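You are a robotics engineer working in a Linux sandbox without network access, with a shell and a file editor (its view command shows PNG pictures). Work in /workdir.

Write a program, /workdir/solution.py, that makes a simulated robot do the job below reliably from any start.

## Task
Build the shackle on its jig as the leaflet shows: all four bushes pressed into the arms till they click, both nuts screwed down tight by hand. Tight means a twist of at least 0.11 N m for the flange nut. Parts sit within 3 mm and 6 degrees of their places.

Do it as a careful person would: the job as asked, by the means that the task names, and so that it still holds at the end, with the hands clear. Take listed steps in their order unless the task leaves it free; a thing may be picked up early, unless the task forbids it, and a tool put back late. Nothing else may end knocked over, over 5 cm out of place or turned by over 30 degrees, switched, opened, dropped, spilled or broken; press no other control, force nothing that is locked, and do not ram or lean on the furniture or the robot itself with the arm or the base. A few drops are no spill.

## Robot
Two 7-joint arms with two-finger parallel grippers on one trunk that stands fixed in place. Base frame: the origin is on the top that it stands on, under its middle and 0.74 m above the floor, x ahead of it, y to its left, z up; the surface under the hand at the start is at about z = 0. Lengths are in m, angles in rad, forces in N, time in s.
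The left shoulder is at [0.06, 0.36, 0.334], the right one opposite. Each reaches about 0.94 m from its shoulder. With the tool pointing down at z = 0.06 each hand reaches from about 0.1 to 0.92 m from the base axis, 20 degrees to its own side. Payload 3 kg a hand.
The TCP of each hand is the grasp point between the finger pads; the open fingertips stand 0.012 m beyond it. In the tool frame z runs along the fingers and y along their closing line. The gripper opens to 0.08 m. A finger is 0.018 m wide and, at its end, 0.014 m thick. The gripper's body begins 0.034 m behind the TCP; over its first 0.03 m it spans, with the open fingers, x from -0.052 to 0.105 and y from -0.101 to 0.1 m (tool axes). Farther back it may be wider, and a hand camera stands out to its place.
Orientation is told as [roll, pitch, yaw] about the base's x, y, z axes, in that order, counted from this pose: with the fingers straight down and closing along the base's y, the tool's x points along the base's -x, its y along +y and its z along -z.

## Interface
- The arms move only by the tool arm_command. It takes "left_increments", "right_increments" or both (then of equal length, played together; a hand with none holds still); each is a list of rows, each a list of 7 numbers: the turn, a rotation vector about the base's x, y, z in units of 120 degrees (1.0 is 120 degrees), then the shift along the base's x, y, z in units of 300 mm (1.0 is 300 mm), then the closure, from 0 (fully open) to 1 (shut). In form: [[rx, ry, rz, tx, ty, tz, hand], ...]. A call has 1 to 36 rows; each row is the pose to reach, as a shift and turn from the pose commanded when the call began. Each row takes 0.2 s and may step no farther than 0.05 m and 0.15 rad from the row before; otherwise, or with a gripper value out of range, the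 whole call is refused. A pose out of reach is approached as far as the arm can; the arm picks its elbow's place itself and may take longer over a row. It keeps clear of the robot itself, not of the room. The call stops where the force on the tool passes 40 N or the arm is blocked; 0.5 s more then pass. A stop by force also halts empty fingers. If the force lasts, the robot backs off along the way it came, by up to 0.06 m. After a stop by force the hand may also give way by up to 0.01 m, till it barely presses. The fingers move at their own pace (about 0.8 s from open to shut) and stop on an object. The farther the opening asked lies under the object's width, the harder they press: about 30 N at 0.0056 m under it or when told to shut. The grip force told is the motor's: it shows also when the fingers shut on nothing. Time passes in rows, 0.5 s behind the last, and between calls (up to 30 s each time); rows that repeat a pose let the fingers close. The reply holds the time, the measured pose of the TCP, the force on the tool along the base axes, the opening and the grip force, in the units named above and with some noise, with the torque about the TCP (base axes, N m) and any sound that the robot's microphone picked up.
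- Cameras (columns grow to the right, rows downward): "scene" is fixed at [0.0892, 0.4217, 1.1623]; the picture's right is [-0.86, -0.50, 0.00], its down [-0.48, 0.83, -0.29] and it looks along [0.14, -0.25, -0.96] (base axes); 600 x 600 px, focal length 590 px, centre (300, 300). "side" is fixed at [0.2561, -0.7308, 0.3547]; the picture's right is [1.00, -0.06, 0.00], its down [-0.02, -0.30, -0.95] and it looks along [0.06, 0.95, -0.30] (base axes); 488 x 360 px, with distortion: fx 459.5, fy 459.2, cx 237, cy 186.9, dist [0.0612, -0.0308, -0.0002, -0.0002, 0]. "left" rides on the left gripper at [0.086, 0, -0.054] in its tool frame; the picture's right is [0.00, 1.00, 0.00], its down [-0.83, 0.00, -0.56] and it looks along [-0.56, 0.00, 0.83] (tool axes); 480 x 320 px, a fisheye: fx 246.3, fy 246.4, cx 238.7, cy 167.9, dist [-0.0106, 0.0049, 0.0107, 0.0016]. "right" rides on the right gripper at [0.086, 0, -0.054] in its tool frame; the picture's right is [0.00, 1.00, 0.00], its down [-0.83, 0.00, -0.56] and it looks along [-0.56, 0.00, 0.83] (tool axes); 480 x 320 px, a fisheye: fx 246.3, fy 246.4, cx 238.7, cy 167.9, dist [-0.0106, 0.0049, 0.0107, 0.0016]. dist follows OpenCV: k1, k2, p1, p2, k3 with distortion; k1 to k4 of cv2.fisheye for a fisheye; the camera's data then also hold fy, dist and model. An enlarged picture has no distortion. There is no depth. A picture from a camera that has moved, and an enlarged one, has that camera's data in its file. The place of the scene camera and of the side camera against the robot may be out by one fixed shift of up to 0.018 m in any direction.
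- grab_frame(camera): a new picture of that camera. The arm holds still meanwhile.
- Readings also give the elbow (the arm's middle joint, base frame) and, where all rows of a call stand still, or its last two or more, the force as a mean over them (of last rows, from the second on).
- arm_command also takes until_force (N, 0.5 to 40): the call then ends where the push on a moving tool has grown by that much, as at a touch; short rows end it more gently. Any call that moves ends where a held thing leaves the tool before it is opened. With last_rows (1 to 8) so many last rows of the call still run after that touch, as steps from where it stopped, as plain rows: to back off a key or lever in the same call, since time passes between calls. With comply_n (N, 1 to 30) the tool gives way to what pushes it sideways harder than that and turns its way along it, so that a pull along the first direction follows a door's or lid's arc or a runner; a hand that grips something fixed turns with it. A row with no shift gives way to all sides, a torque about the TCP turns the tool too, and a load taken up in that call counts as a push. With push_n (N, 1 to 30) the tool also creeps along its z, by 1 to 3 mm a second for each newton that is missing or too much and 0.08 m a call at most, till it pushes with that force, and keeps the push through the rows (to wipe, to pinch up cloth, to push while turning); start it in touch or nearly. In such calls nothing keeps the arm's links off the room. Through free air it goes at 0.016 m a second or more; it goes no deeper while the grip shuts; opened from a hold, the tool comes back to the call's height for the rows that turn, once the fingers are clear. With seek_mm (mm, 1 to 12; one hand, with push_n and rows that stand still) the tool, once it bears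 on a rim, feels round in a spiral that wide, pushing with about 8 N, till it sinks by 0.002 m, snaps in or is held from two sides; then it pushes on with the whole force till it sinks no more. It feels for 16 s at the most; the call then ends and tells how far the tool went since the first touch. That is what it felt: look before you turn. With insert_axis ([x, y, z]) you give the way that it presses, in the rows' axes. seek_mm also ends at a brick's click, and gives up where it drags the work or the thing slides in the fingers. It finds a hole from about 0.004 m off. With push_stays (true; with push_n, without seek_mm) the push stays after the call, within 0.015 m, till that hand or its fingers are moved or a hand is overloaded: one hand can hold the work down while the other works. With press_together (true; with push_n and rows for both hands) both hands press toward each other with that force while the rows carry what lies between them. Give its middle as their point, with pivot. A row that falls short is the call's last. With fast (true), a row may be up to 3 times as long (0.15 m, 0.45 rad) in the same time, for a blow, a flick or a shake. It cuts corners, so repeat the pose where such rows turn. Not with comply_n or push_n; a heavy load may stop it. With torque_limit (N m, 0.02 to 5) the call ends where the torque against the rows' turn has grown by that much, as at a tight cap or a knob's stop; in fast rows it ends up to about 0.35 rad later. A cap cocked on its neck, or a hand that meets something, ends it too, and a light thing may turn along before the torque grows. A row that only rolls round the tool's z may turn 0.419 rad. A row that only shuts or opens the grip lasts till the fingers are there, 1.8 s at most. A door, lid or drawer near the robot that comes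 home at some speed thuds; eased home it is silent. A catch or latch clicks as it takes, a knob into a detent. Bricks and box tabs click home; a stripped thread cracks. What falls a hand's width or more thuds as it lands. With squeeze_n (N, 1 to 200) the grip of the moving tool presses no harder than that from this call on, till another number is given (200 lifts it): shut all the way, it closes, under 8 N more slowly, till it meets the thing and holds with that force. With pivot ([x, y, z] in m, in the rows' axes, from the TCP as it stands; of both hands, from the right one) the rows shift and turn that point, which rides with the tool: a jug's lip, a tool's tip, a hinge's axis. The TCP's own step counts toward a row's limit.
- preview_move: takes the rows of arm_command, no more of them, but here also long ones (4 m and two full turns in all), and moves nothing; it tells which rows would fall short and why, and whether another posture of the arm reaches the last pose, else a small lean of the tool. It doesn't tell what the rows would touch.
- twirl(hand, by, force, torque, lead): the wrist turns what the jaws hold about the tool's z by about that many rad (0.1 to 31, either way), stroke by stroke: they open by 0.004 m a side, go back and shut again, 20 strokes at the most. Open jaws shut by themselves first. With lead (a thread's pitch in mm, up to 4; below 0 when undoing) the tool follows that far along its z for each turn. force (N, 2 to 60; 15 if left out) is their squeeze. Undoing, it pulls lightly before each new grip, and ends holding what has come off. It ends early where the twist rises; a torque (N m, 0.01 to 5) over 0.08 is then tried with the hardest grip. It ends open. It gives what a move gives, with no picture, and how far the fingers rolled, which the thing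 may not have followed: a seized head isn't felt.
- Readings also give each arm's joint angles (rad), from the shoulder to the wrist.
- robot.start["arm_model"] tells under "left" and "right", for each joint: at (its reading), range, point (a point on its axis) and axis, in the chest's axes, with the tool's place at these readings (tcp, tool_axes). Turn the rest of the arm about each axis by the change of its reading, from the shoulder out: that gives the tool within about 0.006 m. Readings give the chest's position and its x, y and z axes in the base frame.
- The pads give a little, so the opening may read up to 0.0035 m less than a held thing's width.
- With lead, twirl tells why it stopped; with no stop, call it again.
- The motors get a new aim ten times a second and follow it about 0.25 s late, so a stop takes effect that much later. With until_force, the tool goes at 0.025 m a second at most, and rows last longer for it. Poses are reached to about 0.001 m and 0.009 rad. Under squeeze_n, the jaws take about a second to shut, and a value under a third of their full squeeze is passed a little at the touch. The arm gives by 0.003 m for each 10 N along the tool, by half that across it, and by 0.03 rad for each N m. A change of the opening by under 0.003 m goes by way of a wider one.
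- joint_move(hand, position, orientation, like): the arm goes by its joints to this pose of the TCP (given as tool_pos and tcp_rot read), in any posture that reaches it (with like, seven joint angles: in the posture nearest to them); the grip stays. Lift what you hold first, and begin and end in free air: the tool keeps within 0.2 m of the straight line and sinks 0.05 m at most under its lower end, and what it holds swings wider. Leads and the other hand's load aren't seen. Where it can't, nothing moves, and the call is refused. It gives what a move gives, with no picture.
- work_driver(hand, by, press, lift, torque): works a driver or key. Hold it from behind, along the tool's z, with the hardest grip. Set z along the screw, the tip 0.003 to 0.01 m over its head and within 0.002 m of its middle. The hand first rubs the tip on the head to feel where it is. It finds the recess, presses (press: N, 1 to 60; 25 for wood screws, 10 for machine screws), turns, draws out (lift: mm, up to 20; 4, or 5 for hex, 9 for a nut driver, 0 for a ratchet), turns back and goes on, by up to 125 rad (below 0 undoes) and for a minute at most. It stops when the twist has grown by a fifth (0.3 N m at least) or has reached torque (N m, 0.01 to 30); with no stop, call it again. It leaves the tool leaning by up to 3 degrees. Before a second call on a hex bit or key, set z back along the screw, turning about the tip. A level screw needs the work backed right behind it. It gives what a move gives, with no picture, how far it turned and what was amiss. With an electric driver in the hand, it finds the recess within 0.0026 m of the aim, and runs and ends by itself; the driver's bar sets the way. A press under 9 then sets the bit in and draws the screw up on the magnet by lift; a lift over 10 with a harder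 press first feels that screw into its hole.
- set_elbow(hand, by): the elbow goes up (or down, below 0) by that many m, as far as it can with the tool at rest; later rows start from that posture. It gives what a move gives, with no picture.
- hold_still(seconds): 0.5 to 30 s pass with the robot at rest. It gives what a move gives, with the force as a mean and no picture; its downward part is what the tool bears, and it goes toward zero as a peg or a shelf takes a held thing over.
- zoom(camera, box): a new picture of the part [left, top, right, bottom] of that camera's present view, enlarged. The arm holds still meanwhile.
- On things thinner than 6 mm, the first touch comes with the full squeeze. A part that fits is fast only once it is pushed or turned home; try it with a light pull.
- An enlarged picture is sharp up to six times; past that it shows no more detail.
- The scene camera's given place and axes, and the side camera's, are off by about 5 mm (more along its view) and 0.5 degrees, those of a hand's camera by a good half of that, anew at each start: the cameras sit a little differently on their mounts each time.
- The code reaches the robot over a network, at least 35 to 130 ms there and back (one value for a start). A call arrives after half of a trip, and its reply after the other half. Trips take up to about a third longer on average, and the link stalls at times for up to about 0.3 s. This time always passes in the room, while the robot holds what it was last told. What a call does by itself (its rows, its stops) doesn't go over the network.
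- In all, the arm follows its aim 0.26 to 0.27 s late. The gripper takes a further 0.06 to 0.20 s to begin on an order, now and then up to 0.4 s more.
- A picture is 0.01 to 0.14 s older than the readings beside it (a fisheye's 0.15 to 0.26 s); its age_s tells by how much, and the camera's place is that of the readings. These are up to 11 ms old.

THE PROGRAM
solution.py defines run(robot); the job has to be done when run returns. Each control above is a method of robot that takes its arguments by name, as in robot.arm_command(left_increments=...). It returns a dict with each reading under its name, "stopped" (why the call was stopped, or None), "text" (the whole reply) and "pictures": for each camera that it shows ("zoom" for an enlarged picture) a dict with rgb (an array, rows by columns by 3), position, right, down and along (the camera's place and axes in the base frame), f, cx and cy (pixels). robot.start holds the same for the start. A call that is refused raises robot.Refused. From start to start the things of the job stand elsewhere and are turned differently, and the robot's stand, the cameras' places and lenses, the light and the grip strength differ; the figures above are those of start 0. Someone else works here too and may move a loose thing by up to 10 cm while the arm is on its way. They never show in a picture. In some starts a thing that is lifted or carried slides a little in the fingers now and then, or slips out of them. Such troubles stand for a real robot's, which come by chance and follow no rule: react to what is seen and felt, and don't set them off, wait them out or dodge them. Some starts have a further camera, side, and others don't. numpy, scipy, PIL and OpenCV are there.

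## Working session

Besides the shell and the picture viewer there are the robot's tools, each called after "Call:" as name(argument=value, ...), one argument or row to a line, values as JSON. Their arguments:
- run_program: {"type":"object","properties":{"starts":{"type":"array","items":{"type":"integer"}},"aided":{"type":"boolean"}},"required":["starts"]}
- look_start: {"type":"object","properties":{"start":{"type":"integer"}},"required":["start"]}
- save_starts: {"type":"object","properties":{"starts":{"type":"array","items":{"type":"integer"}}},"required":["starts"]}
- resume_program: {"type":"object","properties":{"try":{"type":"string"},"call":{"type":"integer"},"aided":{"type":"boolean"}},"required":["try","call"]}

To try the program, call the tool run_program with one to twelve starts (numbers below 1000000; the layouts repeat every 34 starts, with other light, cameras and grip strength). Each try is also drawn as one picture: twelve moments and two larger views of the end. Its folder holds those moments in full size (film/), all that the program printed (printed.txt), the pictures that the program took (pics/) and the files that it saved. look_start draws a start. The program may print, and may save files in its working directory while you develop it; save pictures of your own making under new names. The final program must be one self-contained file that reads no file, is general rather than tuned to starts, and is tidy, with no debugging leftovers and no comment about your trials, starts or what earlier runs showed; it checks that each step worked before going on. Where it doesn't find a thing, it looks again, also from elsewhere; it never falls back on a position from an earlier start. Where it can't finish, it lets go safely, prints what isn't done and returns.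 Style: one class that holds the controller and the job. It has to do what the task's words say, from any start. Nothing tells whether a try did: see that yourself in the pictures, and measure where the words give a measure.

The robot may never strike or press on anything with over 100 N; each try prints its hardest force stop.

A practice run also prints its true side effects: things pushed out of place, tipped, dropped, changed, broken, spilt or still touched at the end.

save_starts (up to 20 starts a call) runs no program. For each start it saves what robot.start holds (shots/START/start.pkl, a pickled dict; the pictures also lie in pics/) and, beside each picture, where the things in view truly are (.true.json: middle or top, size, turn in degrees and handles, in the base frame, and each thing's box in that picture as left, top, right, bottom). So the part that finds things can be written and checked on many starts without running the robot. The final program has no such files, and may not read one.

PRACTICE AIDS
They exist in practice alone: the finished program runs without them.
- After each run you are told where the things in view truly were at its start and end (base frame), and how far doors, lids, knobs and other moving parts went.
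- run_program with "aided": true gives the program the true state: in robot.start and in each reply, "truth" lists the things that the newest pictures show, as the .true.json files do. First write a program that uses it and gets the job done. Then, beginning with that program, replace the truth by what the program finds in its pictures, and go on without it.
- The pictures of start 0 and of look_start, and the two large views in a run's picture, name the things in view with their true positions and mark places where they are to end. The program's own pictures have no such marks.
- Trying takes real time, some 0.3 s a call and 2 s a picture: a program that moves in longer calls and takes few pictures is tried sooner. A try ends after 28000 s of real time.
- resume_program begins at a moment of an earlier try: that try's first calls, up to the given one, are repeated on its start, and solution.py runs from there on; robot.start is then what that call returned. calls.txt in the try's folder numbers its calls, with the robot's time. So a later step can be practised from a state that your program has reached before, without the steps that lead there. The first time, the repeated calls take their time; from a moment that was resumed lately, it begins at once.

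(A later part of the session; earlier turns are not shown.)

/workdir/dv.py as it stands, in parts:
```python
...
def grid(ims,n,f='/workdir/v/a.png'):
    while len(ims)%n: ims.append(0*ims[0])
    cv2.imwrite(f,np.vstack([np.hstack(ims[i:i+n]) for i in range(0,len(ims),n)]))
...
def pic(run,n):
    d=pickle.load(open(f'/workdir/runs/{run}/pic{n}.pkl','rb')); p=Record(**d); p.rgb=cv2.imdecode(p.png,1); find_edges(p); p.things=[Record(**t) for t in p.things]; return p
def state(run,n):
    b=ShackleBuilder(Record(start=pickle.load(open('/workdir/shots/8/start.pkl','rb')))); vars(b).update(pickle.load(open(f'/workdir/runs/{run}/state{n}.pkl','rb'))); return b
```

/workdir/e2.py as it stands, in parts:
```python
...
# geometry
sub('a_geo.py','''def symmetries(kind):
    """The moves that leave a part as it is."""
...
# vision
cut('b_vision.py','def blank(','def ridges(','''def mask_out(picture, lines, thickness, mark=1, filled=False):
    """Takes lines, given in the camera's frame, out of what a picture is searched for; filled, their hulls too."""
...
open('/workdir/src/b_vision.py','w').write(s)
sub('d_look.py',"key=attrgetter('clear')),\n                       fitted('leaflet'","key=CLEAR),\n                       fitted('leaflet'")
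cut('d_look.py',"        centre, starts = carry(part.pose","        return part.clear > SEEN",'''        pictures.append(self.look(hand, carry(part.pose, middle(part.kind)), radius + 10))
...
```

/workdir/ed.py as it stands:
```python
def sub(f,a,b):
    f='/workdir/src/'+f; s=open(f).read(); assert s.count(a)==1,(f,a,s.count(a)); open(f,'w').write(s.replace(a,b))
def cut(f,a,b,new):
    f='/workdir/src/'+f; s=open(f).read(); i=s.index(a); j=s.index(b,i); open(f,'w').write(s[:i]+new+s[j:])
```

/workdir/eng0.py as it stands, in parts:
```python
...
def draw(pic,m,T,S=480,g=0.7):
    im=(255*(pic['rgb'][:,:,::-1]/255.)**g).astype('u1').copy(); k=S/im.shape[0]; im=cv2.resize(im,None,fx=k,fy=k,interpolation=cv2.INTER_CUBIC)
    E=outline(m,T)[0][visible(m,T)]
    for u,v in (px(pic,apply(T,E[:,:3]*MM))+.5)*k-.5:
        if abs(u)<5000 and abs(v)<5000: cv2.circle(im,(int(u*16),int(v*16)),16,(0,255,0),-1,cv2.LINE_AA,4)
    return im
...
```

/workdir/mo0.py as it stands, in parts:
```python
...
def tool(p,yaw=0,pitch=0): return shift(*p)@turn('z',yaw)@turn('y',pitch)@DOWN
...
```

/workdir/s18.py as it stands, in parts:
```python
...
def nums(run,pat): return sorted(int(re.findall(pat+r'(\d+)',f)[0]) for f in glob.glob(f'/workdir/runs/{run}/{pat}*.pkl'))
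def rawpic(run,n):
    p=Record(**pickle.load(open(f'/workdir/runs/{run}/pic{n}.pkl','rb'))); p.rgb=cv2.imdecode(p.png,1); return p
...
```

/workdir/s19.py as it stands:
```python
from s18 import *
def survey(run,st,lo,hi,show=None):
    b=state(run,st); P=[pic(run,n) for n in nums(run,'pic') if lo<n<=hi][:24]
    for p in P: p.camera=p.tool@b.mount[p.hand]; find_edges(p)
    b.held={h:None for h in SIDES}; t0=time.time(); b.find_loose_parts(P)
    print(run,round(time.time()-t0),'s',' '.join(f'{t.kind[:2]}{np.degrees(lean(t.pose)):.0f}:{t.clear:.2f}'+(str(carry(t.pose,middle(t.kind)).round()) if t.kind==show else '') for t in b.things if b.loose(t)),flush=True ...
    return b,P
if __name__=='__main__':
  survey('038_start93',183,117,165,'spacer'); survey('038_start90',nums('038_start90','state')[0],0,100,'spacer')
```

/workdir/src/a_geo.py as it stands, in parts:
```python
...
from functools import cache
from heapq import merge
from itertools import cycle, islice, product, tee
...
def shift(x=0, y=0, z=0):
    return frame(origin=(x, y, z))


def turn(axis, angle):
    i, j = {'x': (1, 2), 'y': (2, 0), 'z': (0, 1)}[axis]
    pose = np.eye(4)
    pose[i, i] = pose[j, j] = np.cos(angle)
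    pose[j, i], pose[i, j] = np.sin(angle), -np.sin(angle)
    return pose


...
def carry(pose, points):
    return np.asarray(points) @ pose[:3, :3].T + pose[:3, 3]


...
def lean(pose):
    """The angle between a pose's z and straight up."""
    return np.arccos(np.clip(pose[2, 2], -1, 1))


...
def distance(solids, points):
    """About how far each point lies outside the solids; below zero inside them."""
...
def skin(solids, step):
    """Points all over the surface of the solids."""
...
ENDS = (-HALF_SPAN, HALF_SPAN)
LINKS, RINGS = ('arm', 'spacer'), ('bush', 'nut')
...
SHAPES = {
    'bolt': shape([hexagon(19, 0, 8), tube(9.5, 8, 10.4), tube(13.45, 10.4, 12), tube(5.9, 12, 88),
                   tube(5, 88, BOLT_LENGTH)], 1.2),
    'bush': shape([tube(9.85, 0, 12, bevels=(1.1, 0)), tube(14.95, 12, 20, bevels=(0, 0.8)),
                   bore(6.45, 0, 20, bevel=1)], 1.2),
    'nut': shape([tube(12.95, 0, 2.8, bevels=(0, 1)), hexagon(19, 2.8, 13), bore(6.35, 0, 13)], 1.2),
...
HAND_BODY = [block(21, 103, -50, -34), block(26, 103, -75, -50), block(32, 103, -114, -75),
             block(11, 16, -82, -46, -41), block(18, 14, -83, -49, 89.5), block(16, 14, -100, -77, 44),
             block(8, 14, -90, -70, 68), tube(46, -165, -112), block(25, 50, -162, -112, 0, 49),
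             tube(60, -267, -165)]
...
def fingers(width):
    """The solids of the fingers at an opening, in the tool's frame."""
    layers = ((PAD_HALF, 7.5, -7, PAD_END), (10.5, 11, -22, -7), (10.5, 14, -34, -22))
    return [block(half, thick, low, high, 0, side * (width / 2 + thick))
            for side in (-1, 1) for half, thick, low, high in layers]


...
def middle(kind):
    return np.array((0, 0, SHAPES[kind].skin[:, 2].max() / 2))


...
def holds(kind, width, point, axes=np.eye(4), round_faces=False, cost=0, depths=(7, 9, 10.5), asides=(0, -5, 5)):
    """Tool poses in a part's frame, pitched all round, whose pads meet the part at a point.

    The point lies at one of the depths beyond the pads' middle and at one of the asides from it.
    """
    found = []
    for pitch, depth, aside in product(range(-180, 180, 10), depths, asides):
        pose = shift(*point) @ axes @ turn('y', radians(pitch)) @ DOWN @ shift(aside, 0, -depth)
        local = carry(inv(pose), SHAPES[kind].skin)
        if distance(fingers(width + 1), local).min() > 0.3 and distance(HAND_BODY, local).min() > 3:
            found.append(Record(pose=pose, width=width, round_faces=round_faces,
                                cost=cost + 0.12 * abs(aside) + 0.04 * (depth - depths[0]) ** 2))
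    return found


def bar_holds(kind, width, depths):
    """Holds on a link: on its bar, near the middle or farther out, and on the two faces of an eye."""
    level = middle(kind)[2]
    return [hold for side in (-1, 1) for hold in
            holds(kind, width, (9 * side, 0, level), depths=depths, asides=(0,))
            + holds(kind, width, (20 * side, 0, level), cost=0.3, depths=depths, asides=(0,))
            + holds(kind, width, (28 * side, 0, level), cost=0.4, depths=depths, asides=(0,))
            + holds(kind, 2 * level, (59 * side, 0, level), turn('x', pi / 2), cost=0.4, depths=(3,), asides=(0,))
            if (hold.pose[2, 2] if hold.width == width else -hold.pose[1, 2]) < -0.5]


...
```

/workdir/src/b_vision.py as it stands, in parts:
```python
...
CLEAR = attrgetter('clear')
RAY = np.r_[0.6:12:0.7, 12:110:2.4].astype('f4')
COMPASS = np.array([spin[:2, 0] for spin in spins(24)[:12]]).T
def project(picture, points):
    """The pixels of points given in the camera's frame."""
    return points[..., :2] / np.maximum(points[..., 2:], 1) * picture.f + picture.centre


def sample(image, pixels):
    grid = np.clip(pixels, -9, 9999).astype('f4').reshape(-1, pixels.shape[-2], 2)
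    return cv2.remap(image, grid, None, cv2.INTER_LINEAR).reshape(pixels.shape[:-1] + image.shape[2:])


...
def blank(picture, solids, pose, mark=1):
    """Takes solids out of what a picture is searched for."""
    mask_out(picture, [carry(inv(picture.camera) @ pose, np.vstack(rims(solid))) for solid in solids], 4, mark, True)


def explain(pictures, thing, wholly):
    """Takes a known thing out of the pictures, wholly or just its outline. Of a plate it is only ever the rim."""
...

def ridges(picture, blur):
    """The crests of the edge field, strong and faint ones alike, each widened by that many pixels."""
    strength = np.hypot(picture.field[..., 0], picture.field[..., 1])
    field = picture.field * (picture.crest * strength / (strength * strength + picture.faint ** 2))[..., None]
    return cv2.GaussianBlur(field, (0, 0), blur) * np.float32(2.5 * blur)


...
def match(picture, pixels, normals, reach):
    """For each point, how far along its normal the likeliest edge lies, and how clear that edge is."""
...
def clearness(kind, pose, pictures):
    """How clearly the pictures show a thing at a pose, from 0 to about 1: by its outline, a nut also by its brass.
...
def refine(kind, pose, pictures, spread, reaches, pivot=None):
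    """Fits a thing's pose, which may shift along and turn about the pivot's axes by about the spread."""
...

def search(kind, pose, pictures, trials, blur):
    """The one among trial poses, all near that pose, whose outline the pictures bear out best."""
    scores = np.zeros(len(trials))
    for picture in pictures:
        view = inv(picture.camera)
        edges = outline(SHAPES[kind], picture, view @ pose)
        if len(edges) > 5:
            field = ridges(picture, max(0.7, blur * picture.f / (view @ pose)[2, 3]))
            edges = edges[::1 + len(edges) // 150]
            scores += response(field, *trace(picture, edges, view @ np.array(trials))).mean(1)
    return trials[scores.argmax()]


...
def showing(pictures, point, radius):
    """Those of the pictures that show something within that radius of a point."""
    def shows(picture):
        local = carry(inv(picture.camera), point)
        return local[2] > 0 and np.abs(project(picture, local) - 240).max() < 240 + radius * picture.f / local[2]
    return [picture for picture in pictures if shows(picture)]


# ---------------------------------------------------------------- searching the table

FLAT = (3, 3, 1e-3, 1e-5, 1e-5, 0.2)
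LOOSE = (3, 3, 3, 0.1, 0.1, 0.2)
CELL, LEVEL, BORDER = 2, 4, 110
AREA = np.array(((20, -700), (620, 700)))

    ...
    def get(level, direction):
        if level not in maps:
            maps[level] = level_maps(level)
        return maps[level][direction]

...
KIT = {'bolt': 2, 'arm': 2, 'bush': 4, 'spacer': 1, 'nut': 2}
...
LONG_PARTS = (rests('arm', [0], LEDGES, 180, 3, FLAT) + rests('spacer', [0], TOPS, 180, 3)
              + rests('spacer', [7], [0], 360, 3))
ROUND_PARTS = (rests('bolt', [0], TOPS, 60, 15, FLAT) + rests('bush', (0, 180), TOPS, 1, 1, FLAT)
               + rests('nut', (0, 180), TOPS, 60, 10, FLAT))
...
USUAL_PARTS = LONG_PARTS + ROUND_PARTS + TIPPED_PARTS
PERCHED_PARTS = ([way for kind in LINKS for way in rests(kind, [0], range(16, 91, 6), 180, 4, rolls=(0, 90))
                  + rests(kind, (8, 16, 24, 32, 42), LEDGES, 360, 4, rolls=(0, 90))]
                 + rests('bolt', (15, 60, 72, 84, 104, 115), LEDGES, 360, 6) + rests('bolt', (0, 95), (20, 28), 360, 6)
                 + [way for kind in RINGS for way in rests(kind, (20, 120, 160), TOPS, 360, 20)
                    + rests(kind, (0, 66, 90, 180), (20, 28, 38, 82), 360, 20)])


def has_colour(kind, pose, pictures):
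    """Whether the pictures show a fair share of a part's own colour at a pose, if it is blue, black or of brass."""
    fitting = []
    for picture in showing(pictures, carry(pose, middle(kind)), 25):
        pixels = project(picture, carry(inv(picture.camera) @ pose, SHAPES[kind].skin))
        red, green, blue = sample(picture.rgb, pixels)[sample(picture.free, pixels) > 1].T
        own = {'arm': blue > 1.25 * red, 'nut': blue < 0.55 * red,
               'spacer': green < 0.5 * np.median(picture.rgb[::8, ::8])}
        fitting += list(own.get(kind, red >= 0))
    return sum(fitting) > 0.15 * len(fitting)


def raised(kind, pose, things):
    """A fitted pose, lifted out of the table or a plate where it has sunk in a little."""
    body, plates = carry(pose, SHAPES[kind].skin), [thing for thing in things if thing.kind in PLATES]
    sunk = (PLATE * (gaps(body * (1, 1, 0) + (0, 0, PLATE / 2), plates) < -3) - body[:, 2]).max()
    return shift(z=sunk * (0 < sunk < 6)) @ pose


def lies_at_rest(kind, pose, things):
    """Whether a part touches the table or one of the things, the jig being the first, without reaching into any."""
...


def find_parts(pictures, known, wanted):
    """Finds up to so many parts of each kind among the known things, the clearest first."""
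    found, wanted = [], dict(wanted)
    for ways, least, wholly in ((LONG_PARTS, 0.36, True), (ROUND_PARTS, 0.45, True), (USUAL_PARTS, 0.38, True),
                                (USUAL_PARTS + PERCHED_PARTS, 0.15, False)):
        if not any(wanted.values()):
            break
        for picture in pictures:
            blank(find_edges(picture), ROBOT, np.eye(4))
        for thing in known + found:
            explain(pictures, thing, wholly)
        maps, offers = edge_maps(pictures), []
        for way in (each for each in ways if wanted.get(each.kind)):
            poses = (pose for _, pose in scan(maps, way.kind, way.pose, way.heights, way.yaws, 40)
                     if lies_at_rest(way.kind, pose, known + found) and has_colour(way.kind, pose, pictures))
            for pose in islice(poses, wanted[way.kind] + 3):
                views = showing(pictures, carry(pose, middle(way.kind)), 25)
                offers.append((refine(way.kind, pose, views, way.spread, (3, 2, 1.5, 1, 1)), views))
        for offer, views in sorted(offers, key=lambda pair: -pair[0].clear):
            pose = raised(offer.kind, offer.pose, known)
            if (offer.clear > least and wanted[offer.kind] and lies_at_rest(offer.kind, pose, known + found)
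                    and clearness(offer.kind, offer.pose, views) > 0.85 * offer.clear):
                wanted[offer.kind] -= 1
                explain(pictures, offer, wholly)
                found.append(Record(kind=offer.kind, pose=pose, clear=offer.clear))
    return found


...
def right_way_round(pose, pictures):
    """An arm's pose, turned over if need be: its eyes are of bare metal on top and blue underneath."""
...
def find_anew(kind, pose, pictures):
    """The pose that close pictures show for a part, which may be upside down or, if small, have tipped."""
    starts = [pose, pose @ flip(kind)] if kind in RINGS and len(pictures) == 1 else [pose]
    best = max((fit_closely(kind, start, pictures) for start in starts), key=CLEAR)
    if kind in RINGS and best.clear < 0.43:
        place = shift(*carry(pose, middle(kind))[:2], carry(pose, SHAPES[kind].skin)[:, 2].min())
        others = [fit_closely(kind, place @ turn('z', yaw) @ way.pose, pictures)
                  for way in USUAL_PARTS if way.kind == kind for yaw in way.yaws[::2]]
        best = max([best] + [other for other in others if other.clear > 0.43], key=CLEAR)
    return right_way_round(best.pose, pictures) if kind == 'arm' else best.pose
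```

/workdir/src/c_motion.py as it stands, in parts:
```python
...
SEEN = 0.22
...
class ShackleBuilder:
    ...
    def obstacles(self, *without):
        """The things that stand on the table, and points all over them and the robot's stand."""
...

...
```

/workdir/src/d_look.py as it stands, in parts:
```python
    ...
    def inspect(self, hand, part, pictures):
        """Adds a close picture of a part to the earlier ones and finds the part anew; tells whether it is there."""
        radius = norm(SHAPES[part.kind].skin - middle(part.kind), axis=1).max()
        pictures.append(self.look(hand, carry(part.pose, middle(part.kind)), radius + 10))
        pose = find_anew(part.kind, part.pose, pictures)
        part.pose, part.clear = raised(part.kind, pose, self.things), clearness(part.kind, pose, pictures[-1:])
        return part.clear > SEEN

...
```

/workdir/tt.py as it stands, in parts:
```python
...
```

View /workdir/v/a.png

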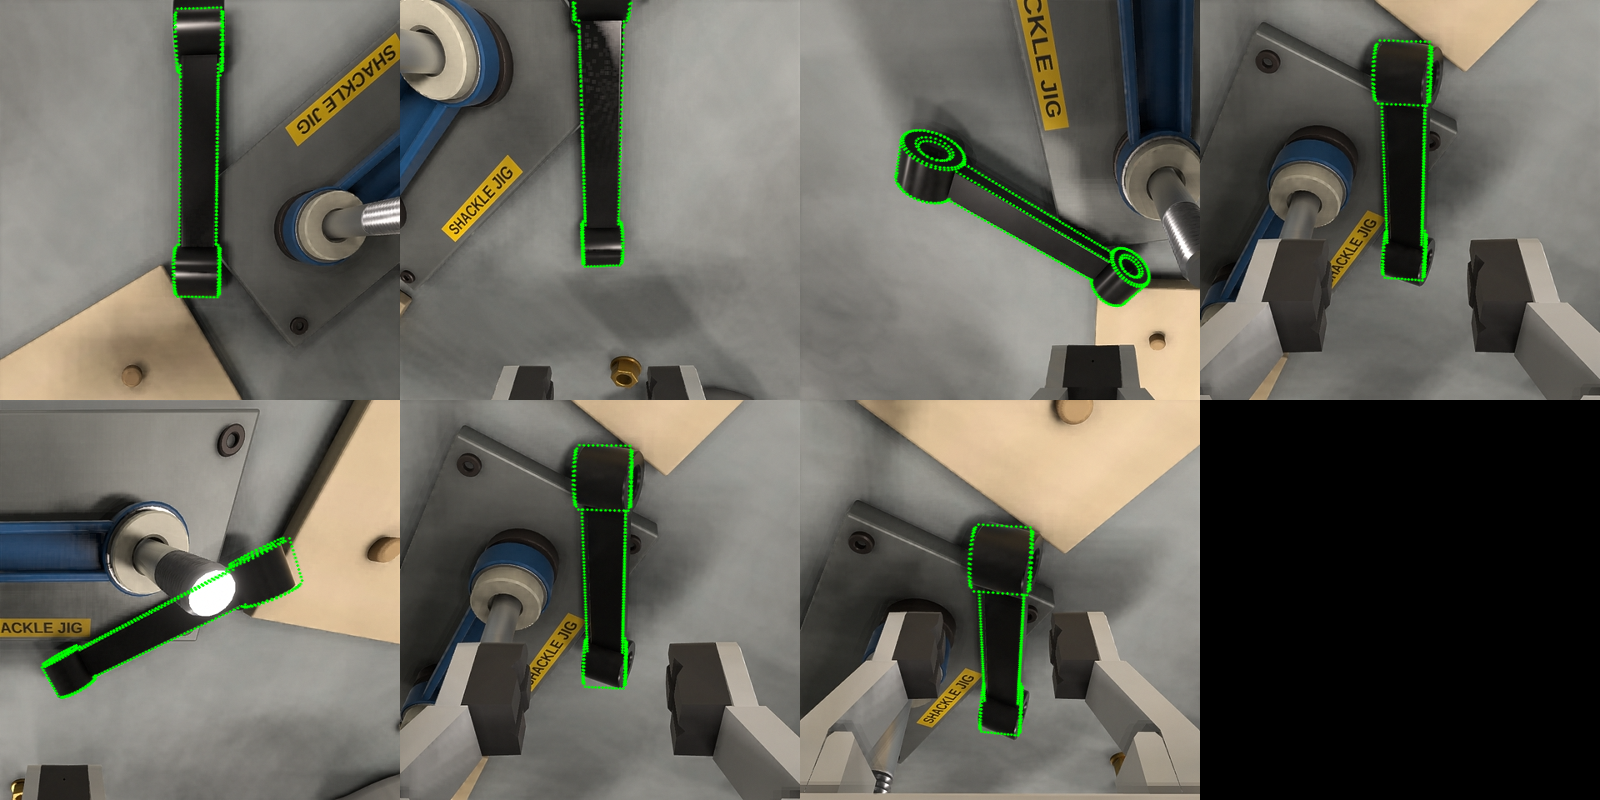

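```bash
cd /workdir; cp -r src src_040; python - <<'E'
from ed import *
# occlusion
sub('b_vision.py','def ridges(picture, blur):','''def hide(picture, part, things):
    """Takes out of a picture those of the things that stand before a part; gives the share of it that they hide."""
    points = carry(part.pose, SHAPES[part.kind].skin[::3])
    rays = picture.camera[:3, 3] - points
    sight = points[:, None] + RAY[10:, None] * (rays / norm(rays, axis=1, keepdims=True))[:, None]
    hidden = np.zeros(len(points), bool)
    for thing in things:
        for solid in SHAPES[thing.kind].solids:
            behind = distance([solid], carry(inv(thing.pose), sight)).min(1) < -1.5
            blank(picture, [solid] * bool(behind.any()), thing.pose, 0)
            hidden |= behind
    return hidden.mean()


def ridges(picture, blur):''')
sub('b_vision.py','def search(kind, pose, pictures, trials, blur):','''def refit(found, pictures):
    """For a part that may lie askew: the clearest fit from poses round about, where that is a good deal clearer."""
    kind, centre = found.kind, shift(*middle(found.kind))
    starts = (shift(z=z) @ found.pose @ centre @ turn(axis, angle) @ inv(centre)
              for z, axis, angle in product((-4, 4), 'xyz', (-0.35, -0.12, 0.12, 0.35)))
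    best = max((refine(kind, start, pictures, ASKEW, (3, 2, 2, 1.5, 1, 0.7, 0.5)) for start in starts), key=CLEAR)
    return best if best.clear > max(0.3, 1.15 * found.clear) else found


def search(kind, pose, pictures, trials, blur):''')
sub('b_vision.py','''FLAT = (3, 3, 1e-3, 1e-5, 1e-5, 0.2)
LOOSE = (3, 3, 3, 0.1, 0.1, 0.2)
''','')
sub('b_vision.py','''RAY = np.r_''','''FLAT = (3, 3, 1e-3, 1e-5, 1e-5, 0.2)
LOOSE = (3, 3, 3, 0.1, 0.1, 0.2)
ASKEW = (4, 4, 4, 0.15, 0.15, 0.15)
RAY = np.r_''')
sub('b_vision.py','''    return right_way_round(best.pose, pictures) if kind''','''    if best.clear < 0.3:
        best = refit(best, pictures)
    return right_way_round(best.pose, pictures) if kind''')
sub('b_vision.py','''                wanted[offer.kind] -= 1
                explain(pictures, offer, wholly)
                found.append(Record(kind=offer.kind, pose=pose, clear=offer.clear))
''','''                wanted[offer.kind] -= 1
                offer = refit(offer, views) if offer.clear < 0.42 and lean(pose) > 0.05 else offer
                explain(pictures, offer, wholly)
                found.append(Record(kind=offer.kind, pose=raised(offer.kind, offer.pose, known), clear=offer.clear))
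''')
sub('d_look.py','''        pose = find_anew(part.kind, part.pose, pictures)
        part.pose, part.clear = raised(part.kind, pose, self.things), clearness(part.kind, pose, pictures[-1:])
''','''        others = [thing for thing in self.obstacles()[0] if thing.kind in KIT and thing.pose is not part.pose]
        hidden = hide(pictures[-1], part, others)
        pose = find_anew(part.kind, part.pose, pictures)
        part.pose = raised(part.kind, pose, self.things)
        part.clear = clearness(part.kind, pose, pictures[-1:]) + 1.2 * SEEN * hidden
''')
sub('a_geo.py',"turn('x', pi / 2), cost=0.4, depths=(3,), asides=(0,))","turn('x', pi / 2), cost=0.4, depths=(3, 8), asides=(0,))")
E
cat > s33.py <<'E'
# replays every inspect of runs; shows those that fail(ed) or whose pose changes
from s18 import *
NAME={'arm':'shackle arm','bolt':'shackle bolt','spacer':'twin','bush':'flanged bush','nut':'flange nut'}
for run in sorted(os.listdir('runs')):
    if run[:3] not in sys.argv[1:]: continue
    N=0
    for l in open(f'runs/{run}/log.txt'):
        m=re.match(r'#(\d+) .* inspect (\w+) \[(.*?)\].* d\[(.*?)\] clear(.*)',l)
        if not m: continue
        n,kind,c0=int(m[1]),m[2],float(m[5]); at=np.array(m[3].split(),float); d=np.array(m[4].split(),float)
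        p=pic(run,n); t=min((t for t in p.things if t.kind==kind),key=lambda t:norm(t.pose[:3,3]+d-at))
        h=hide(p,t,[o for o in p.things if o.kind in KIT and o is not t]); N+=1
        if c0>0.31 and h==0: continue
        pose=find_anew(kind,t.pose,[p]); c=clearness(kind,pose,[p])+1.2*SEEN*h
        e=lambda T:min([norm(carry(T,middle(kind))-1000*np.array(x['centre'])) for x in p.truth or [] if NAME[kind] in x['name']],default=-1)
        print(f'{run[1:3]}_{run[9:]}:{n} {kind} {c0:.2f}->{c:.2f} hid{h:.2f} err {e(t.pose):.1f}->{e(pose):.1f}',end=' | ',flush=True)
    print(N)
E
python s33.py 040
```

```text
40_107:814 spacer 0.30->0.30 hid0.00 err 1.4->0.8 | 40_107:839 spacer 0.22->0.32 hid0.00 err 1.2->1.1 | 40_107:1221 bush 0.31->0.44 hid0.00 err 265.3->267.4 | 40_107:1281 bush 0.30->0.46 hid0.00 err 265.4->264.0 | 40_107:1353 bush 0.31->0.44 hid0.00 err 182.6->179.4 | 40_107:1411 bush 0.26->0.31 hid0.00 err 270.4->265.0 | 40_107:1415 bush 0.13->0.22 hid0.00 err 264.5->264.3 | 40_107:1544 bush 0.21->0.39 hid0.00 err 182.9->185.9 | 40_107:1595 bush 0.26->0.33 hid0.00 err 268.4->264.6 | 40_107:1600 bush 0.10->0.24 hid0.00 err 264.3->264.2 | 40_107:1655 bush 0.14->0.14 hid0.00 err 264.7->265.8 | 40_107:1716 bush 0.02->0.13 hid0.00 err 181.6->183.7 | 40_107:1768 bush 0.23->0.35 hid0.00 err 268.0->265.5 | 40_107:1772 bush 0.07->0.22 hid0.00 err 265.8->265.0 | 63
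40_108:133 bolt 0.29->0.34 hid0.00 err 0.8->0.5 | 40_108:195 bolt 0.29->0.29 hid0.00 err 0.2->1.4 | 40_108:285 arm 0.31->0.31 hid0.00 err 1.9->1.1 | 40_108:412 bush 0.53->0.57 hid0.01 err 0.4->0.7 | 36
40_111:260 bolt 0.18->0.38 hid0.00 err 3.2->0.8 | 40_111:312 bolt 0.27->0.39 hid0.00 err 3.2->0.5 | 40_111:316 bolt 0.21->0.20 hid0.00 err 3.0->3.0 | 40_111:372 bolt 0.24->0.25 hid0.00 err 1.6->1.4 | 41
34
40_140:203 bolt 0.17->0.17 hid0.00 err 3.2->4.7 | 40_140:255 bolt 0.30->0.30 hid0.00 err 1.5->0.8 | 40_140:260 bolt 0.29->0.31 hid0.00 err 0.8->0.5 | 40_140:283 bolt 0.26->0.26 hid0.00 err 0.3->1.1 | 40_140:414 bush 0.01->0.02 hid0.00 err 70.5->73.4 | 37
40_141:974 nut -0.01->0.50 hid0.53 err 1.0->4.3 | 40_141:1032 nut -0.20->0.31 hid0.65 err 0.6->0.6 | 40_141:1089 nut -0.13->0.46 hid0.58 err 0.6->4.2 | 40_141:1150 nut -0.06->0.47 hid0.60 err 0.8->4.1 | 40_141:1209 nut -0.15->0.46 hid0.50 err 0.6->3.6 | 40_141:1274 nut -0.07->0.46 hid0.60 err 0.6->4.4 | 40_141:1332 nut -0.04->0.49 hid0.55 err 0.6->4.3 | 40_141:1387 nut -0.03->0.45 hid0.55 err 0.7->4.0 | 40_141:1441 nut -0.23->0.33 hid0.63 err 0.6->0.5 | 54
40_143:191 bolt 0.31->0.31 hid0.00 err 0.2->0.7 | 40_143:274 arm 0.28->0.44 hid0.00 err 2.5->0.4 | 40_143:306 bush -0.03->-0.02 hid0.00 err 69.5->68.5 | 40_143:799 nut 0.23->0.33 hid0.00 err 5.6->6.6 | 38
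40_146:207 bolt 0.10->0.10 hid0.00 err 256.3->255.5 | 40_146:348 bolt 0.27->0.35 hid0.00 err 0.3->0.5 | 40_146:753 arm 0.23->0.40 hid0.15 err 7.0->0.8 | 40_146:757 arm 0.17->0.36 hid0.32 err 7.1->7.1 | 40_146:816 arm 0.23->0.34 hid0.15 err 7.0->7.0 | 40_146:820 arm 0.19->0.41 hid0.33 err 7.0->0.8 | 40_146:876 arm 0.21->0.40 hid0.16 err 7.0->0.6 | 40_146:937 arm 0.23->0.41 hid0.16 err 7.0->0.5 | 40_146:941 arm 0.18->0.42 hid0.33 err 7.0->0.1 | 40_146:1000 arm 0.22->0.35 hid0.16 err 7.0->7.0 | 40_146:1059 arm 0.22->0.41 hid0.15 err 6.9->0.8 | 40_146:1064 arm 0.19->0.34 hid0.33 err 7.0->7.0 | 40_146:1125 arm 0.23->0.35 hid0.16 err 7.0->7.0 | 40_146:1129 arm 0.17->0.38 hid0.30 err 7.0->0.6 | 40_146:1189 arm 0.23->0.35 hid0.16 err 7.0->7.0 | 40_146:1193 arm 0.18->0.38 hid0.31 err 7.0->0.6 | 58
40_155:173 bush 0.26->0.34 hid0.00 err 234.4->239.8 | 40_155:177 bush 0.14->0.45 hid0.57 err 239.6->244.2 | 40_155:327 bolt 0.28->0.36 hid0.00 err 2.9->5.8 | 40_155:331 bolt 0.26->0.36 hid0.00 err 2.8->1.0 | 40_155:597 arm 0.24->0.44 hid0.02 err 3.1->1.0 | 40_155:601 arm 0.36->0.41 hid0.03 err 2.1->0.8 | 41
40_166:137 bolt 0.25->0.25 hid0.00 err 1.1->3.1 | 40_166:189 bolt 0.30->0.30 hid0.00 err 3.1->1.8 | 40_166:193 bolt 0.26->0.34 hid0.00 err 1.8->1.3 | 40_166:557 spacer -0.00->0.39 hid0.00 err 5.6->3.9 | 40_166:606 spacer 0.31->0.31 hid0.00 err 1.1->1.4 | 40_166:610 spacer 0.27->0.46 hid0.00 err 1.4->0.7 | 40_166:665 spacer 0.20->0.20 hid0.00 err 5.1->4.6 | 40_166:717 spacer 0.12->0.14 hid0.05 err 3.2->5.9 | 40_166:817 spacer 0.22->0.22 hid0.00 err 4.7->4.1 | 40_166:821 spacer 0.13->0.19 hid0.00 err 4.1->5.3 | 40_166:916 spacer 0.18->0.18 hid0.00 err 5.8->6.1 | 40_166:969 spacer 0.16->0.16 hid0.00 err 4.3->3.9 | 40_166:1021 spacer 0.03->0.06 hid0.09 err 3.6->5.2 | 34
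```

```bash
cd /workdir; cat > s34.py <<'E'
from s18 import *
run='040_start166'; out=[]
P=[pic(run,n) for n in (665,717,821,916,969,1021)]; t=[t for t in P[0].things if t.kind=='spacer'][0]
for p in P: hide(p,t,[o for o in p.things if o.kind in KIT and o.kind!='spacer'])
c=shift(*middle('spacer'))
f=lambda r:f'{r.clear:.2f} {carry(r.pose,middle("spacer")).round(1)} x^z{np.degrees(np.arcsin(r.pose[2,0])):.0f} lean{np.degrees(lean(r.pose)):.0f}'
R=[refine('spacer',shift(-2,0,-4)@t.pose@c@turn('x',a)@inv(c),P,ASKEW,(3,2,2,1.5,1,.7,.5)) for a in np.arange(-.9,.91,.15)]
for r in R: print(f(r))
b=max(R,key=CLEAR); print([round(clearness('spacer',b.pose,[p]),2) for p in P])
out=[draw(p,[b],400) for p in P]+[draw(p,[x for x in p.things if x.kind=='bush'],400) for p in (pic('040_start155',173),pic('040_start155',177))]
grid(out,4)
E
python s34.py; grep -v plan_pick runs/040_start155/log.txt | sed -n 4,16p | cut -c1-200
```

```text
0.09 [260.1 -67.4  19.1] x^z-1 lean43
0.09 [260.2 -67.3  18.8] x^z-1 lean45
0.08 [260.4 -67.3  18.9] x^z-1 lean50
0.10 [260.2 -68.2  21.7] x^z-0 lean71
0.09 [260.  -68.3  21.2] x^z-0 lean72
0.08 [260.9 -67.7  19.9] x^z-2 lean83
0.30 [260.8 -68.8  19.8] x^z-0 lean97
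0.37 [260.7 -69.3  19.3] x^z-0 lean101
0.56 [259.8 -70.1  18.7] x^z-0 lean111
0.56 [259.8 -70.1  18.7] x^z-0 lean111
0.56 [259.8 -70.1  18.7] x^z-0 lean111
0.07 [261.2 -68.5  21.4] x^z-0 lean131
0.05 [260.  -68.   19.4] x^z-1 lean147
[np.float64(0.38), np.float64(0.39), np.float64(0.37), np.float64(0.35), np.float64(0.4), np.float64(0.42)]
#101 t154 c0.1 inspect bolt [310.34  97.5   12.01] lean0.0 yaw35.4 d[-0.03  0.58  0.01] clear0.45
#105 t158 c0.1 inspect bolt [310.34  97.56  12.01] lean0.0 yaw35.4 d[ 0.01  0.06 -0.  ] clear0.43
#111 t166 c0.0 take bolt True 11.2
#114 DROP step 0 bolt [-7.52 38.97 21.91]
#116 TROUBLE step 0 the bolt has slipped out of the fingers
#166 t219 c27.3 find_loose_parts ji0:0.62 le63:0.47 sp0:0.49 bo0:0.49 sp0:0.64 ar0:0.59 ar0:0.58 nu0:0.66 nu0:0.64 bu0:0.59 bu0:0.59 bu180:0.53 bo0:0.50 bo0:0.46 bu3:0.23
checkpoint 166
#173 t264 c2.5 inspect bush [298.77  50.61  41.13] lean177.3 yaw140.0 d[-2.05  5.57  0.12] clear0.26
#177 t276 c2.4 inspect bush [298.64  50.92  41.18] lean176.3 yaw140.0 d[-0.3   0.31  0.06] clear0.14
#177 TROUBLE step 0 the bush is not where it was
#224 t321 c20.7 find_loose_parts ji0:0.62 le63:0.47 sp0:0.49 bo0:0.49 ar0:0.64 sp0:0.60 ar0:0.57 nu0:0.66 nu0:0.61 bu0:0.56 bu0:0.55 bu180:0.53 bo0:0.49 bo0:0.42 bu89:0.41
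checkpoint 224
#228 t350 c0.1 inspect bolt [291.29  83.21  12.01] lean0.0 yaw12.7 d[-0.12  0.1   0.01] clear0.45
```

View /workdir/v/a.png

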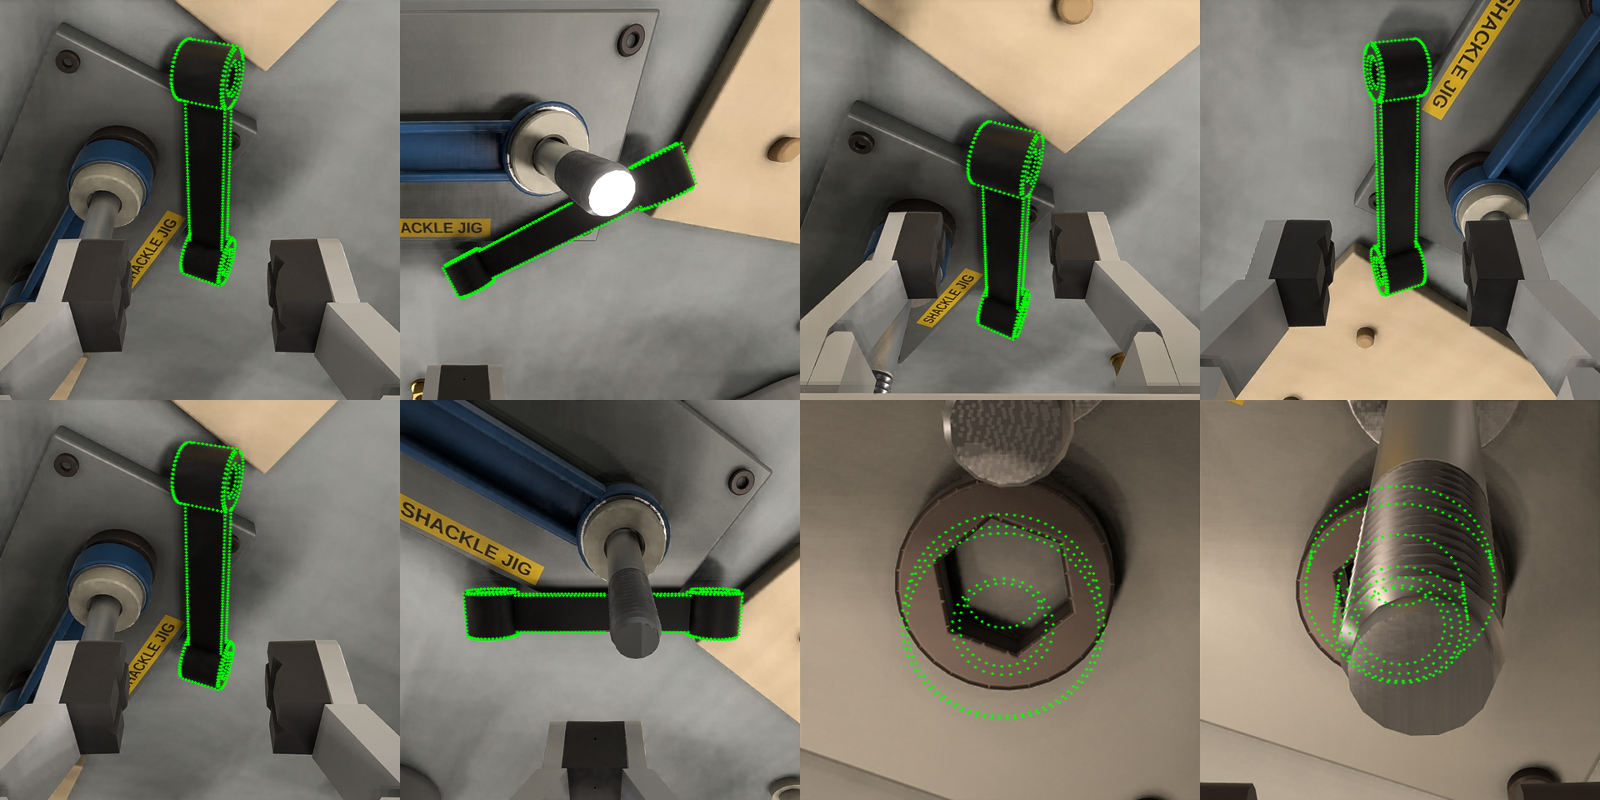

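```bash
cd /workdir; python - <<'E'
from ed import *
sub('b_vision.py',"for z, axis, angle in product((-4, 4), 'xyz', (-0.35, -0.12, 0.12, 0.35)))","for z, axis, angle in product((-4, 4), 'xyz', (-0.6, -0.35, -0.12, 0.12, 0.35, 0.6)))")
sub('b_vision.py',"    if best.clear < 0.3:\n","    elif best.clear < 0.32:\n")
sub('b_vision.py',"offer = refit(offer, views) if offer.clear < 0.42 and lean(pose) > 0.05 else offer","offer = refit(offer, views) if offer.clear < 0.45 and offer.kind not in RINGS else offer")
E
cat > s35.py <<'E'
from s18 import *
def stat(T,P):
    C=[]
    for p in showing(P,carry(T,middle('bush')),25):
        px=project(p,carry(inv(p.camera)@T,SHAPES['bush'].skin)); ok=sample(p.free,px)>0
        c=sample(p.rgb,px)[ok].astype(float); C+=list(np.c_[c[:,1]/np.median(p.rgb[::8,::8]),c[:,2]/(c[:,0]+1)])
    return np.percentile(C,80,axis=0) if C else np.zeros(2)
def pics(run,b,ns):
    P=[rawpic(run,n) for n in ns]
    for p in P: p.camera=p.tool@b.mount[p.hand]; p.free=np.full((480,480),2,'u1'); p.field=np.zeros((480,480,2),'f4'); blank(p,fingers(p.width)+HAND_BODY[:1],p.tool,0)
    return P
A=[]
for run in sorted(os.listdir('runs')):
    if run[:3] not in('037','038','039','040'): continue
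    b=state(run,nums(run,'state')[0]); P=pics(run,b,nums(run,'pic')[:24])
    A+=[stat(t.pose,P) for t in b.things if t.kind=='bush']
    board=[t for t in b.things if t.kind=='bolt board'][0].pose
    if run[:3]=='040': print(run,np.array(A[-4:]).ravel(),'jig',*[stat(b.jig@shift(x,0,20),P) for x in ENDS],'board',*[stat(board@shift(0,y,20),P) for y in (-44,44)])
print(np.percentile(A,[0,2,10,50,100],axis=0))
E
python s35.py; cat > s36.py <<'E'
from s19 import *
for n in (551,599,710,762,810,866): survey('040_start166',n,n-52,n,'spacer')
survey('040_start155',166,116,166,'bush')
survey('040_start146',165,118,165,'bolt')
E
python s36.py
```

```text
040_start166 35 s ar0:0.67 nu0:0.69 nu0:0.64 bu0:0.58 bu180:0.55 sp79:0.49[238. -79.  18.]
040_start166 9 s ar0:0.68 nu0:0.63 nu0:0.62 bu180:0.54 bu0:0.50 sp81:0.47[238. -79.  16.]
040_start166 33 s ar0:0.65 nu0:0.69 nu0:0.63 bu0:0.57 bu180:0.55 sp100:0.38[261. -69.  20.]
040_start166 27 s ar0:0.69 nu0:0.64 nu0:0.63 bu180:0.55 bu0:0.50 sp110:0.49[260. -70.  19.]
040_start166 29 s ar0:0.68 nu0:0.69 nu0:0.64 bu180:0.57 bu0:0.54 sp110:0.48[260. -70.  20.]
040_start166 36 s ar0:0.66 nu0:0.68 nu0:0.63 bu0:0.57 bu180:0.55 sp102:0.39[261. -69.  18.]
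040_start155 15 s sp0:0.64 ar0:0.59 ar0:0.58 nu0:0.66 nu0:0.64 bu0:0.59[ 267. -187.   22.] bu0:0.59[246. 297.  22.] bu180:0.53[ 189. -286.   10.] bo0:0.50 bo0:0.46 bu3:0.23[300.  45.  31.]
040_start146 23 s sp6:0.63 ar0:0.59 ar0:0.56 bu0:0.66 bu0:0.63 nu0:0.62 bu0:0.62 nu0:0.61 bu0:0.53 bo0:0.52[406. 149.  46.] bo0:0.24[329. 237.  58.]Traceback (most recent call last):
  File "/workdir/s35.py", line 15, in <module>
    b=state(run,nums(run,'state')[0]); P=pics(run,b,nums(run,'pic')[:24])
                ~~~~~~~~~~~~~~~~~^^^
IndexError: list index out of range
```

```bash
cd /workdir; sed -i "s/if run\[:3\] not in('037','038','039','040'): continue/if run[:3] not in('037','038','039','040') or not nums(run,'state'): continue/" s35.py; python s35.py
```

```text
040_start107 [1.55 0.76 1.41 0.76 1.39 0.75 1.46 0.78] jig [0.88 0.84] [0.83 0.84] board [1.24 0.6 ] [1.13 0.59]
040_start108 [1.35 0.79 1.28 0.8  1.2  0.79 1.37 0.76] jig [0.85 0.84] [0.87 0.85] board [1.37 0.62] [1.4  0.62]
040_start111 [1.41 0.79 1.45 0.81 1.38 0.81 1.33 0.79] jig [0.84 0.88] [0.86 0.88] board [1.1  0.64] [1.17 0.64]
040_start114 [1.39 0.86 1.42 0.84 1.31 0.85 1.51 0.85] jig [0.91 0.94] [0.88 0.94] board [1.22 0.69] [1.29 0.7 ]
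040_start140 [1.45 0.84 1.39 0.82 1.38 0.79 1.42 0.81] jig [0.88 0.89] [0.86 0.9 ] board [1.22 0.64] [1.16 0.64]
040_start141 [1.56 0.78 1.5  0.8  1.33 0.74 1.32 0.66] jig [0.87 0.85] [0.82 0.86] board [1.2  0.54] [1.1  0.51]
040_start143 [1.37 0.79 1.39 0.79 1.31 0.77 1.4  0.79] jig [0.8  0.85] [0.83 0.86] board [1.07 0.62] [1.11 0.62]
040_start146 [1.43 0.92 1.38 0.88 1.45 0.88 1.37 0.85] jig [0.88 0.97] [0.86 0.98] board [1.22 0.7 ] [1.11 0.68]
040_start155 [1.4  0.69 1.5  0.73 1.26 0.76 1.26 0.7 ] jig [0.85 0.8 ] [0.94 0.78] board [1.13 0.55] [1.12 0.55]
040_start166 [1.54 0.9  1.25 0.91 1.39 0.86 1.38 0.82] jig [0.9  0.95] [0.8  0.97] board [1.19 0.69] [1.11 0.66]
[[1.06 0.66]
 [1.19 0.72]
 [1.28 0.75]
 [1.39 0.81]
 [1.56 1.01]]
```

```bash
cd /workdir; python - <<'E'
from ed import *
cut('b_vision.py','def has_colour','def raised','''def has_colour(kind, pose, pictures):
    """Whether the pictures show a fair share of a part's own colour at a pose: blue, brass, black or cream."""
    fitting = []
    for picture in views_of(kind, pose, pictures):
        pixels = project(picture, carry(inv(picture.camera) @ pose, SHAPES[kind].skin))
        red, green, blue = sample(picture.rgb, pixels)[sample(picture.free, pixels) > 1].T
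        grey = np.median(picture.rgb[::8, ::8])
        own = {'arm': blue > 1.25 * red, 'nut': blue < 0.55 * red, 'spacer': green < 0.5 * grey, 'bush': green > grey}
        fitting += list(own.get(kind, red >= 0))
    return sum(fitting) > 0.15 * len(fitting)


''')
sub('b_vision.py','''# ---------------------------------------------------------------- searching the table
''','''def views_of(kind, pose, pictures):
    return showing(pictures, carry(pose, middle(kind)), 25)


# ---------------------------------------------------------------- searching the table
''')
cut('b_vision.py','            for pose in islice(poses, wanted[way.kind] + 3):','    return found\n\n\n# ----','''            offers += [refine(way.kind, pose, views_of(way.kind, pose, pictures), way.spread, (3, 2, 1.5, 1, 1))
                       for pose in islice(poses, wanted[way.kind] + 3)]
        offers.sort(key=CLEAR)
        for i in range(len(offers))[-6:]:
            if len(ways) > len(ROUND_PARTS) and offers[i].clear < 0.45 and offers[i].kind not in RINGS:
                offers[i] = refit(offers[i], views_of(offers[i].kind, offers[i].pose, pictures))
        for offer in sorted(offers, key=CLEAR, reverse=True):
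            kind, pose = offer.kind, raised(offer.kind, offer.pose, known)
            if (offer.clear > least and wanted[kind] and lies_at_rest(kind, pose, known + found)
                    and clearness(kind, offer.pose, views_of(kind, offer.pose, pictures)) > 0.85 * offer.clear):
                wanted[kind] -= 1
                explain(pictures, offer, wholly)
                found.append(Record(kind=kind, pose=pose, clear=offer.clear))
''')
cut('b_vision.py','        offers.sort(key=CLEAR)\n','        for offer in sorted(offers, key=CLEAR, r','''        offers += [refit(offer, views_of(offer.kind, offer.pose, pictures)) for offer in nlargest(askew, offers, CLEAR)
                   if offer.clear < 0.45 and offer.kind not in RINGS]
''')
cut('b_vision.py','    for ways, least, wholly in (','        if not any(wanted','''    for ways, least, askew, wholly in SEARCHES:
''')
sub('b_vision.py','''(20, 28, 38, 82), 360, 20)])
''','''(20, 28, 38, 82), 360, 20)])
# Each search: the ways of lying, the least clearness, how many finds may lie askew, whether known things hide all.
SEARCHES = ((LONG_PARTS, 0.36, 0, True), (ROUND_PARTS, 0.45, 0, True), (USUAL_PARTS, 0.38, 4, True),
            (USUAL_PARTS + PERCHED_PARTS, 0.15, 8, False))
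''')
sub('a_geo.py','from heapq import merge','from heapq import merge, nlargest')
E
cat >> s36.py <<'E'
survey('040_start107',nums('040_start107','state')[[n>536 for n in nums('040_start107','state')].index(True)],536,600,'bush')
survey('039_start111',186,141,186,'bolt')
for n in (253,305,361): survey('040_start111',n,n-52,n,'bolt')
E
python s36.py; python tt.py 040_start111 "shackle bolt" 0 400
```

```text
040_start166 62 s ar0:0.67 nu0:0.69 nu0:0.64 bu0:0.58 bu180:0.55 sp79:0.49[238. -79.  18.]
040_start166 17 s ar0:0.68 nu0:0.63 nu0:0.62 bu180:0.54 bu0:0.50 sp81:0.47[238. -79.  16.]
040_start166 24 s ar0:0.65 nu0:0.69 nu0:0.63 bu0:0.57 bu180:0.55 sp101:0.40[261. -69.  20.]
040_start166 19 s ar0:0.69 nu0:0.64 nu0:0.63 bu180:0.55 bu0:0.50 sp110:0.49[260. -70.  19.]
040_start166 18 s ar0:0.68 nu0:0.69 nu0:0.64 bu180:0.57 bu0:0.54 sp110:0.48[261. -70.  20.]
040_start166 90 s ar0:0.66 nu0:0.68 nu0:0.63 bu0:0.57 bu180:0.55 sp102:0.39[261. -69.  18.]
040_start155 18 s sp0:0.64 ar0:0.59 ar0:0.58 nu0:0.66 nu0:0.64 bu0:0.59[ 267. -187.   22.] bu0:0.59[246. 297.  22.] bu180:0.53[ 189. -286.   10.] bo0:0.50 bo0:0.46 bu140:0.20[189. 338.  17.]
040_start146 63 s sp6:0.63 ar0:0.59 ar0:0.56 bu0:0.66 bu0:0.63 nu0:0.62 bu0:0.62 nu0:0.61 bu0:0.53 bo0:0.52[406. 149.  46.] bo84:0.35[356. -15.  17.]
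040_start107 7 s sp2:0.63 ar0:0.60 nu0:0.70 nu0:0.65 bu0:0.61[ 416. -373.   10.] bu0:0.59[218. 318.  10.] bu0:0.57[160. 247.  10.] bu0:0.48[264. -37.  22.]
039_start111 57 s sp1:0.63 ar0:0.59 ar0:0.53 nu0:0.76 bu0:0.64 bu0:0.63 bu0:0.62 nu0:0.59 bu0:0.50 bo0:0.45[488. 405.  46.] bo95:0.32[320.  12.  24.]
040_start111 37 s ar0:0.61 ar0:0.59 sp0:0.54 nu0:0.66 nu0:0.63 bu0:0.62 bu0:0.62 bu0:0.57 bu0:0.51 bo82:0.30[410. 134.  18.]
040_start111 39 s ar0:0.62 ar0:0.57 sp1:0.45 nu0:0.71 bu0:0.63 bu0:0.61 bu0:0.57 nu0:0.54 bu0:0.51 bo82:0.26[410. 134.  18.]
040_start111 55 s ar0:0.56 ar0:0.54 sp2:0.47 nu0:0.75 bu0:0.63 bu0:0.61 bu0:0.61 nu0:0.56 bu0:0.52 bo81:0.28[410. 133.  19.]
8 shackle bolt ([488.0, 405.0, 46.0], None) [27. 27. 92.]
8 shackle bolt ([286.0, 497.0, 46.0], None) [27. 27. 92.]
177 shackle bolt ([300.0, 45.0, 94.0], None) [27. 27. 92.]
191 shackle bolt ([301.0, 45.0, 58.0], None) [27. 27. 92.]
213 shackle bolt ([410.0, 133.0, 21.0], None) [27. 27. 92.]
382 shackle bolt ([299.0, 155.0, 92.0], None) [27. 27. 92.]
```

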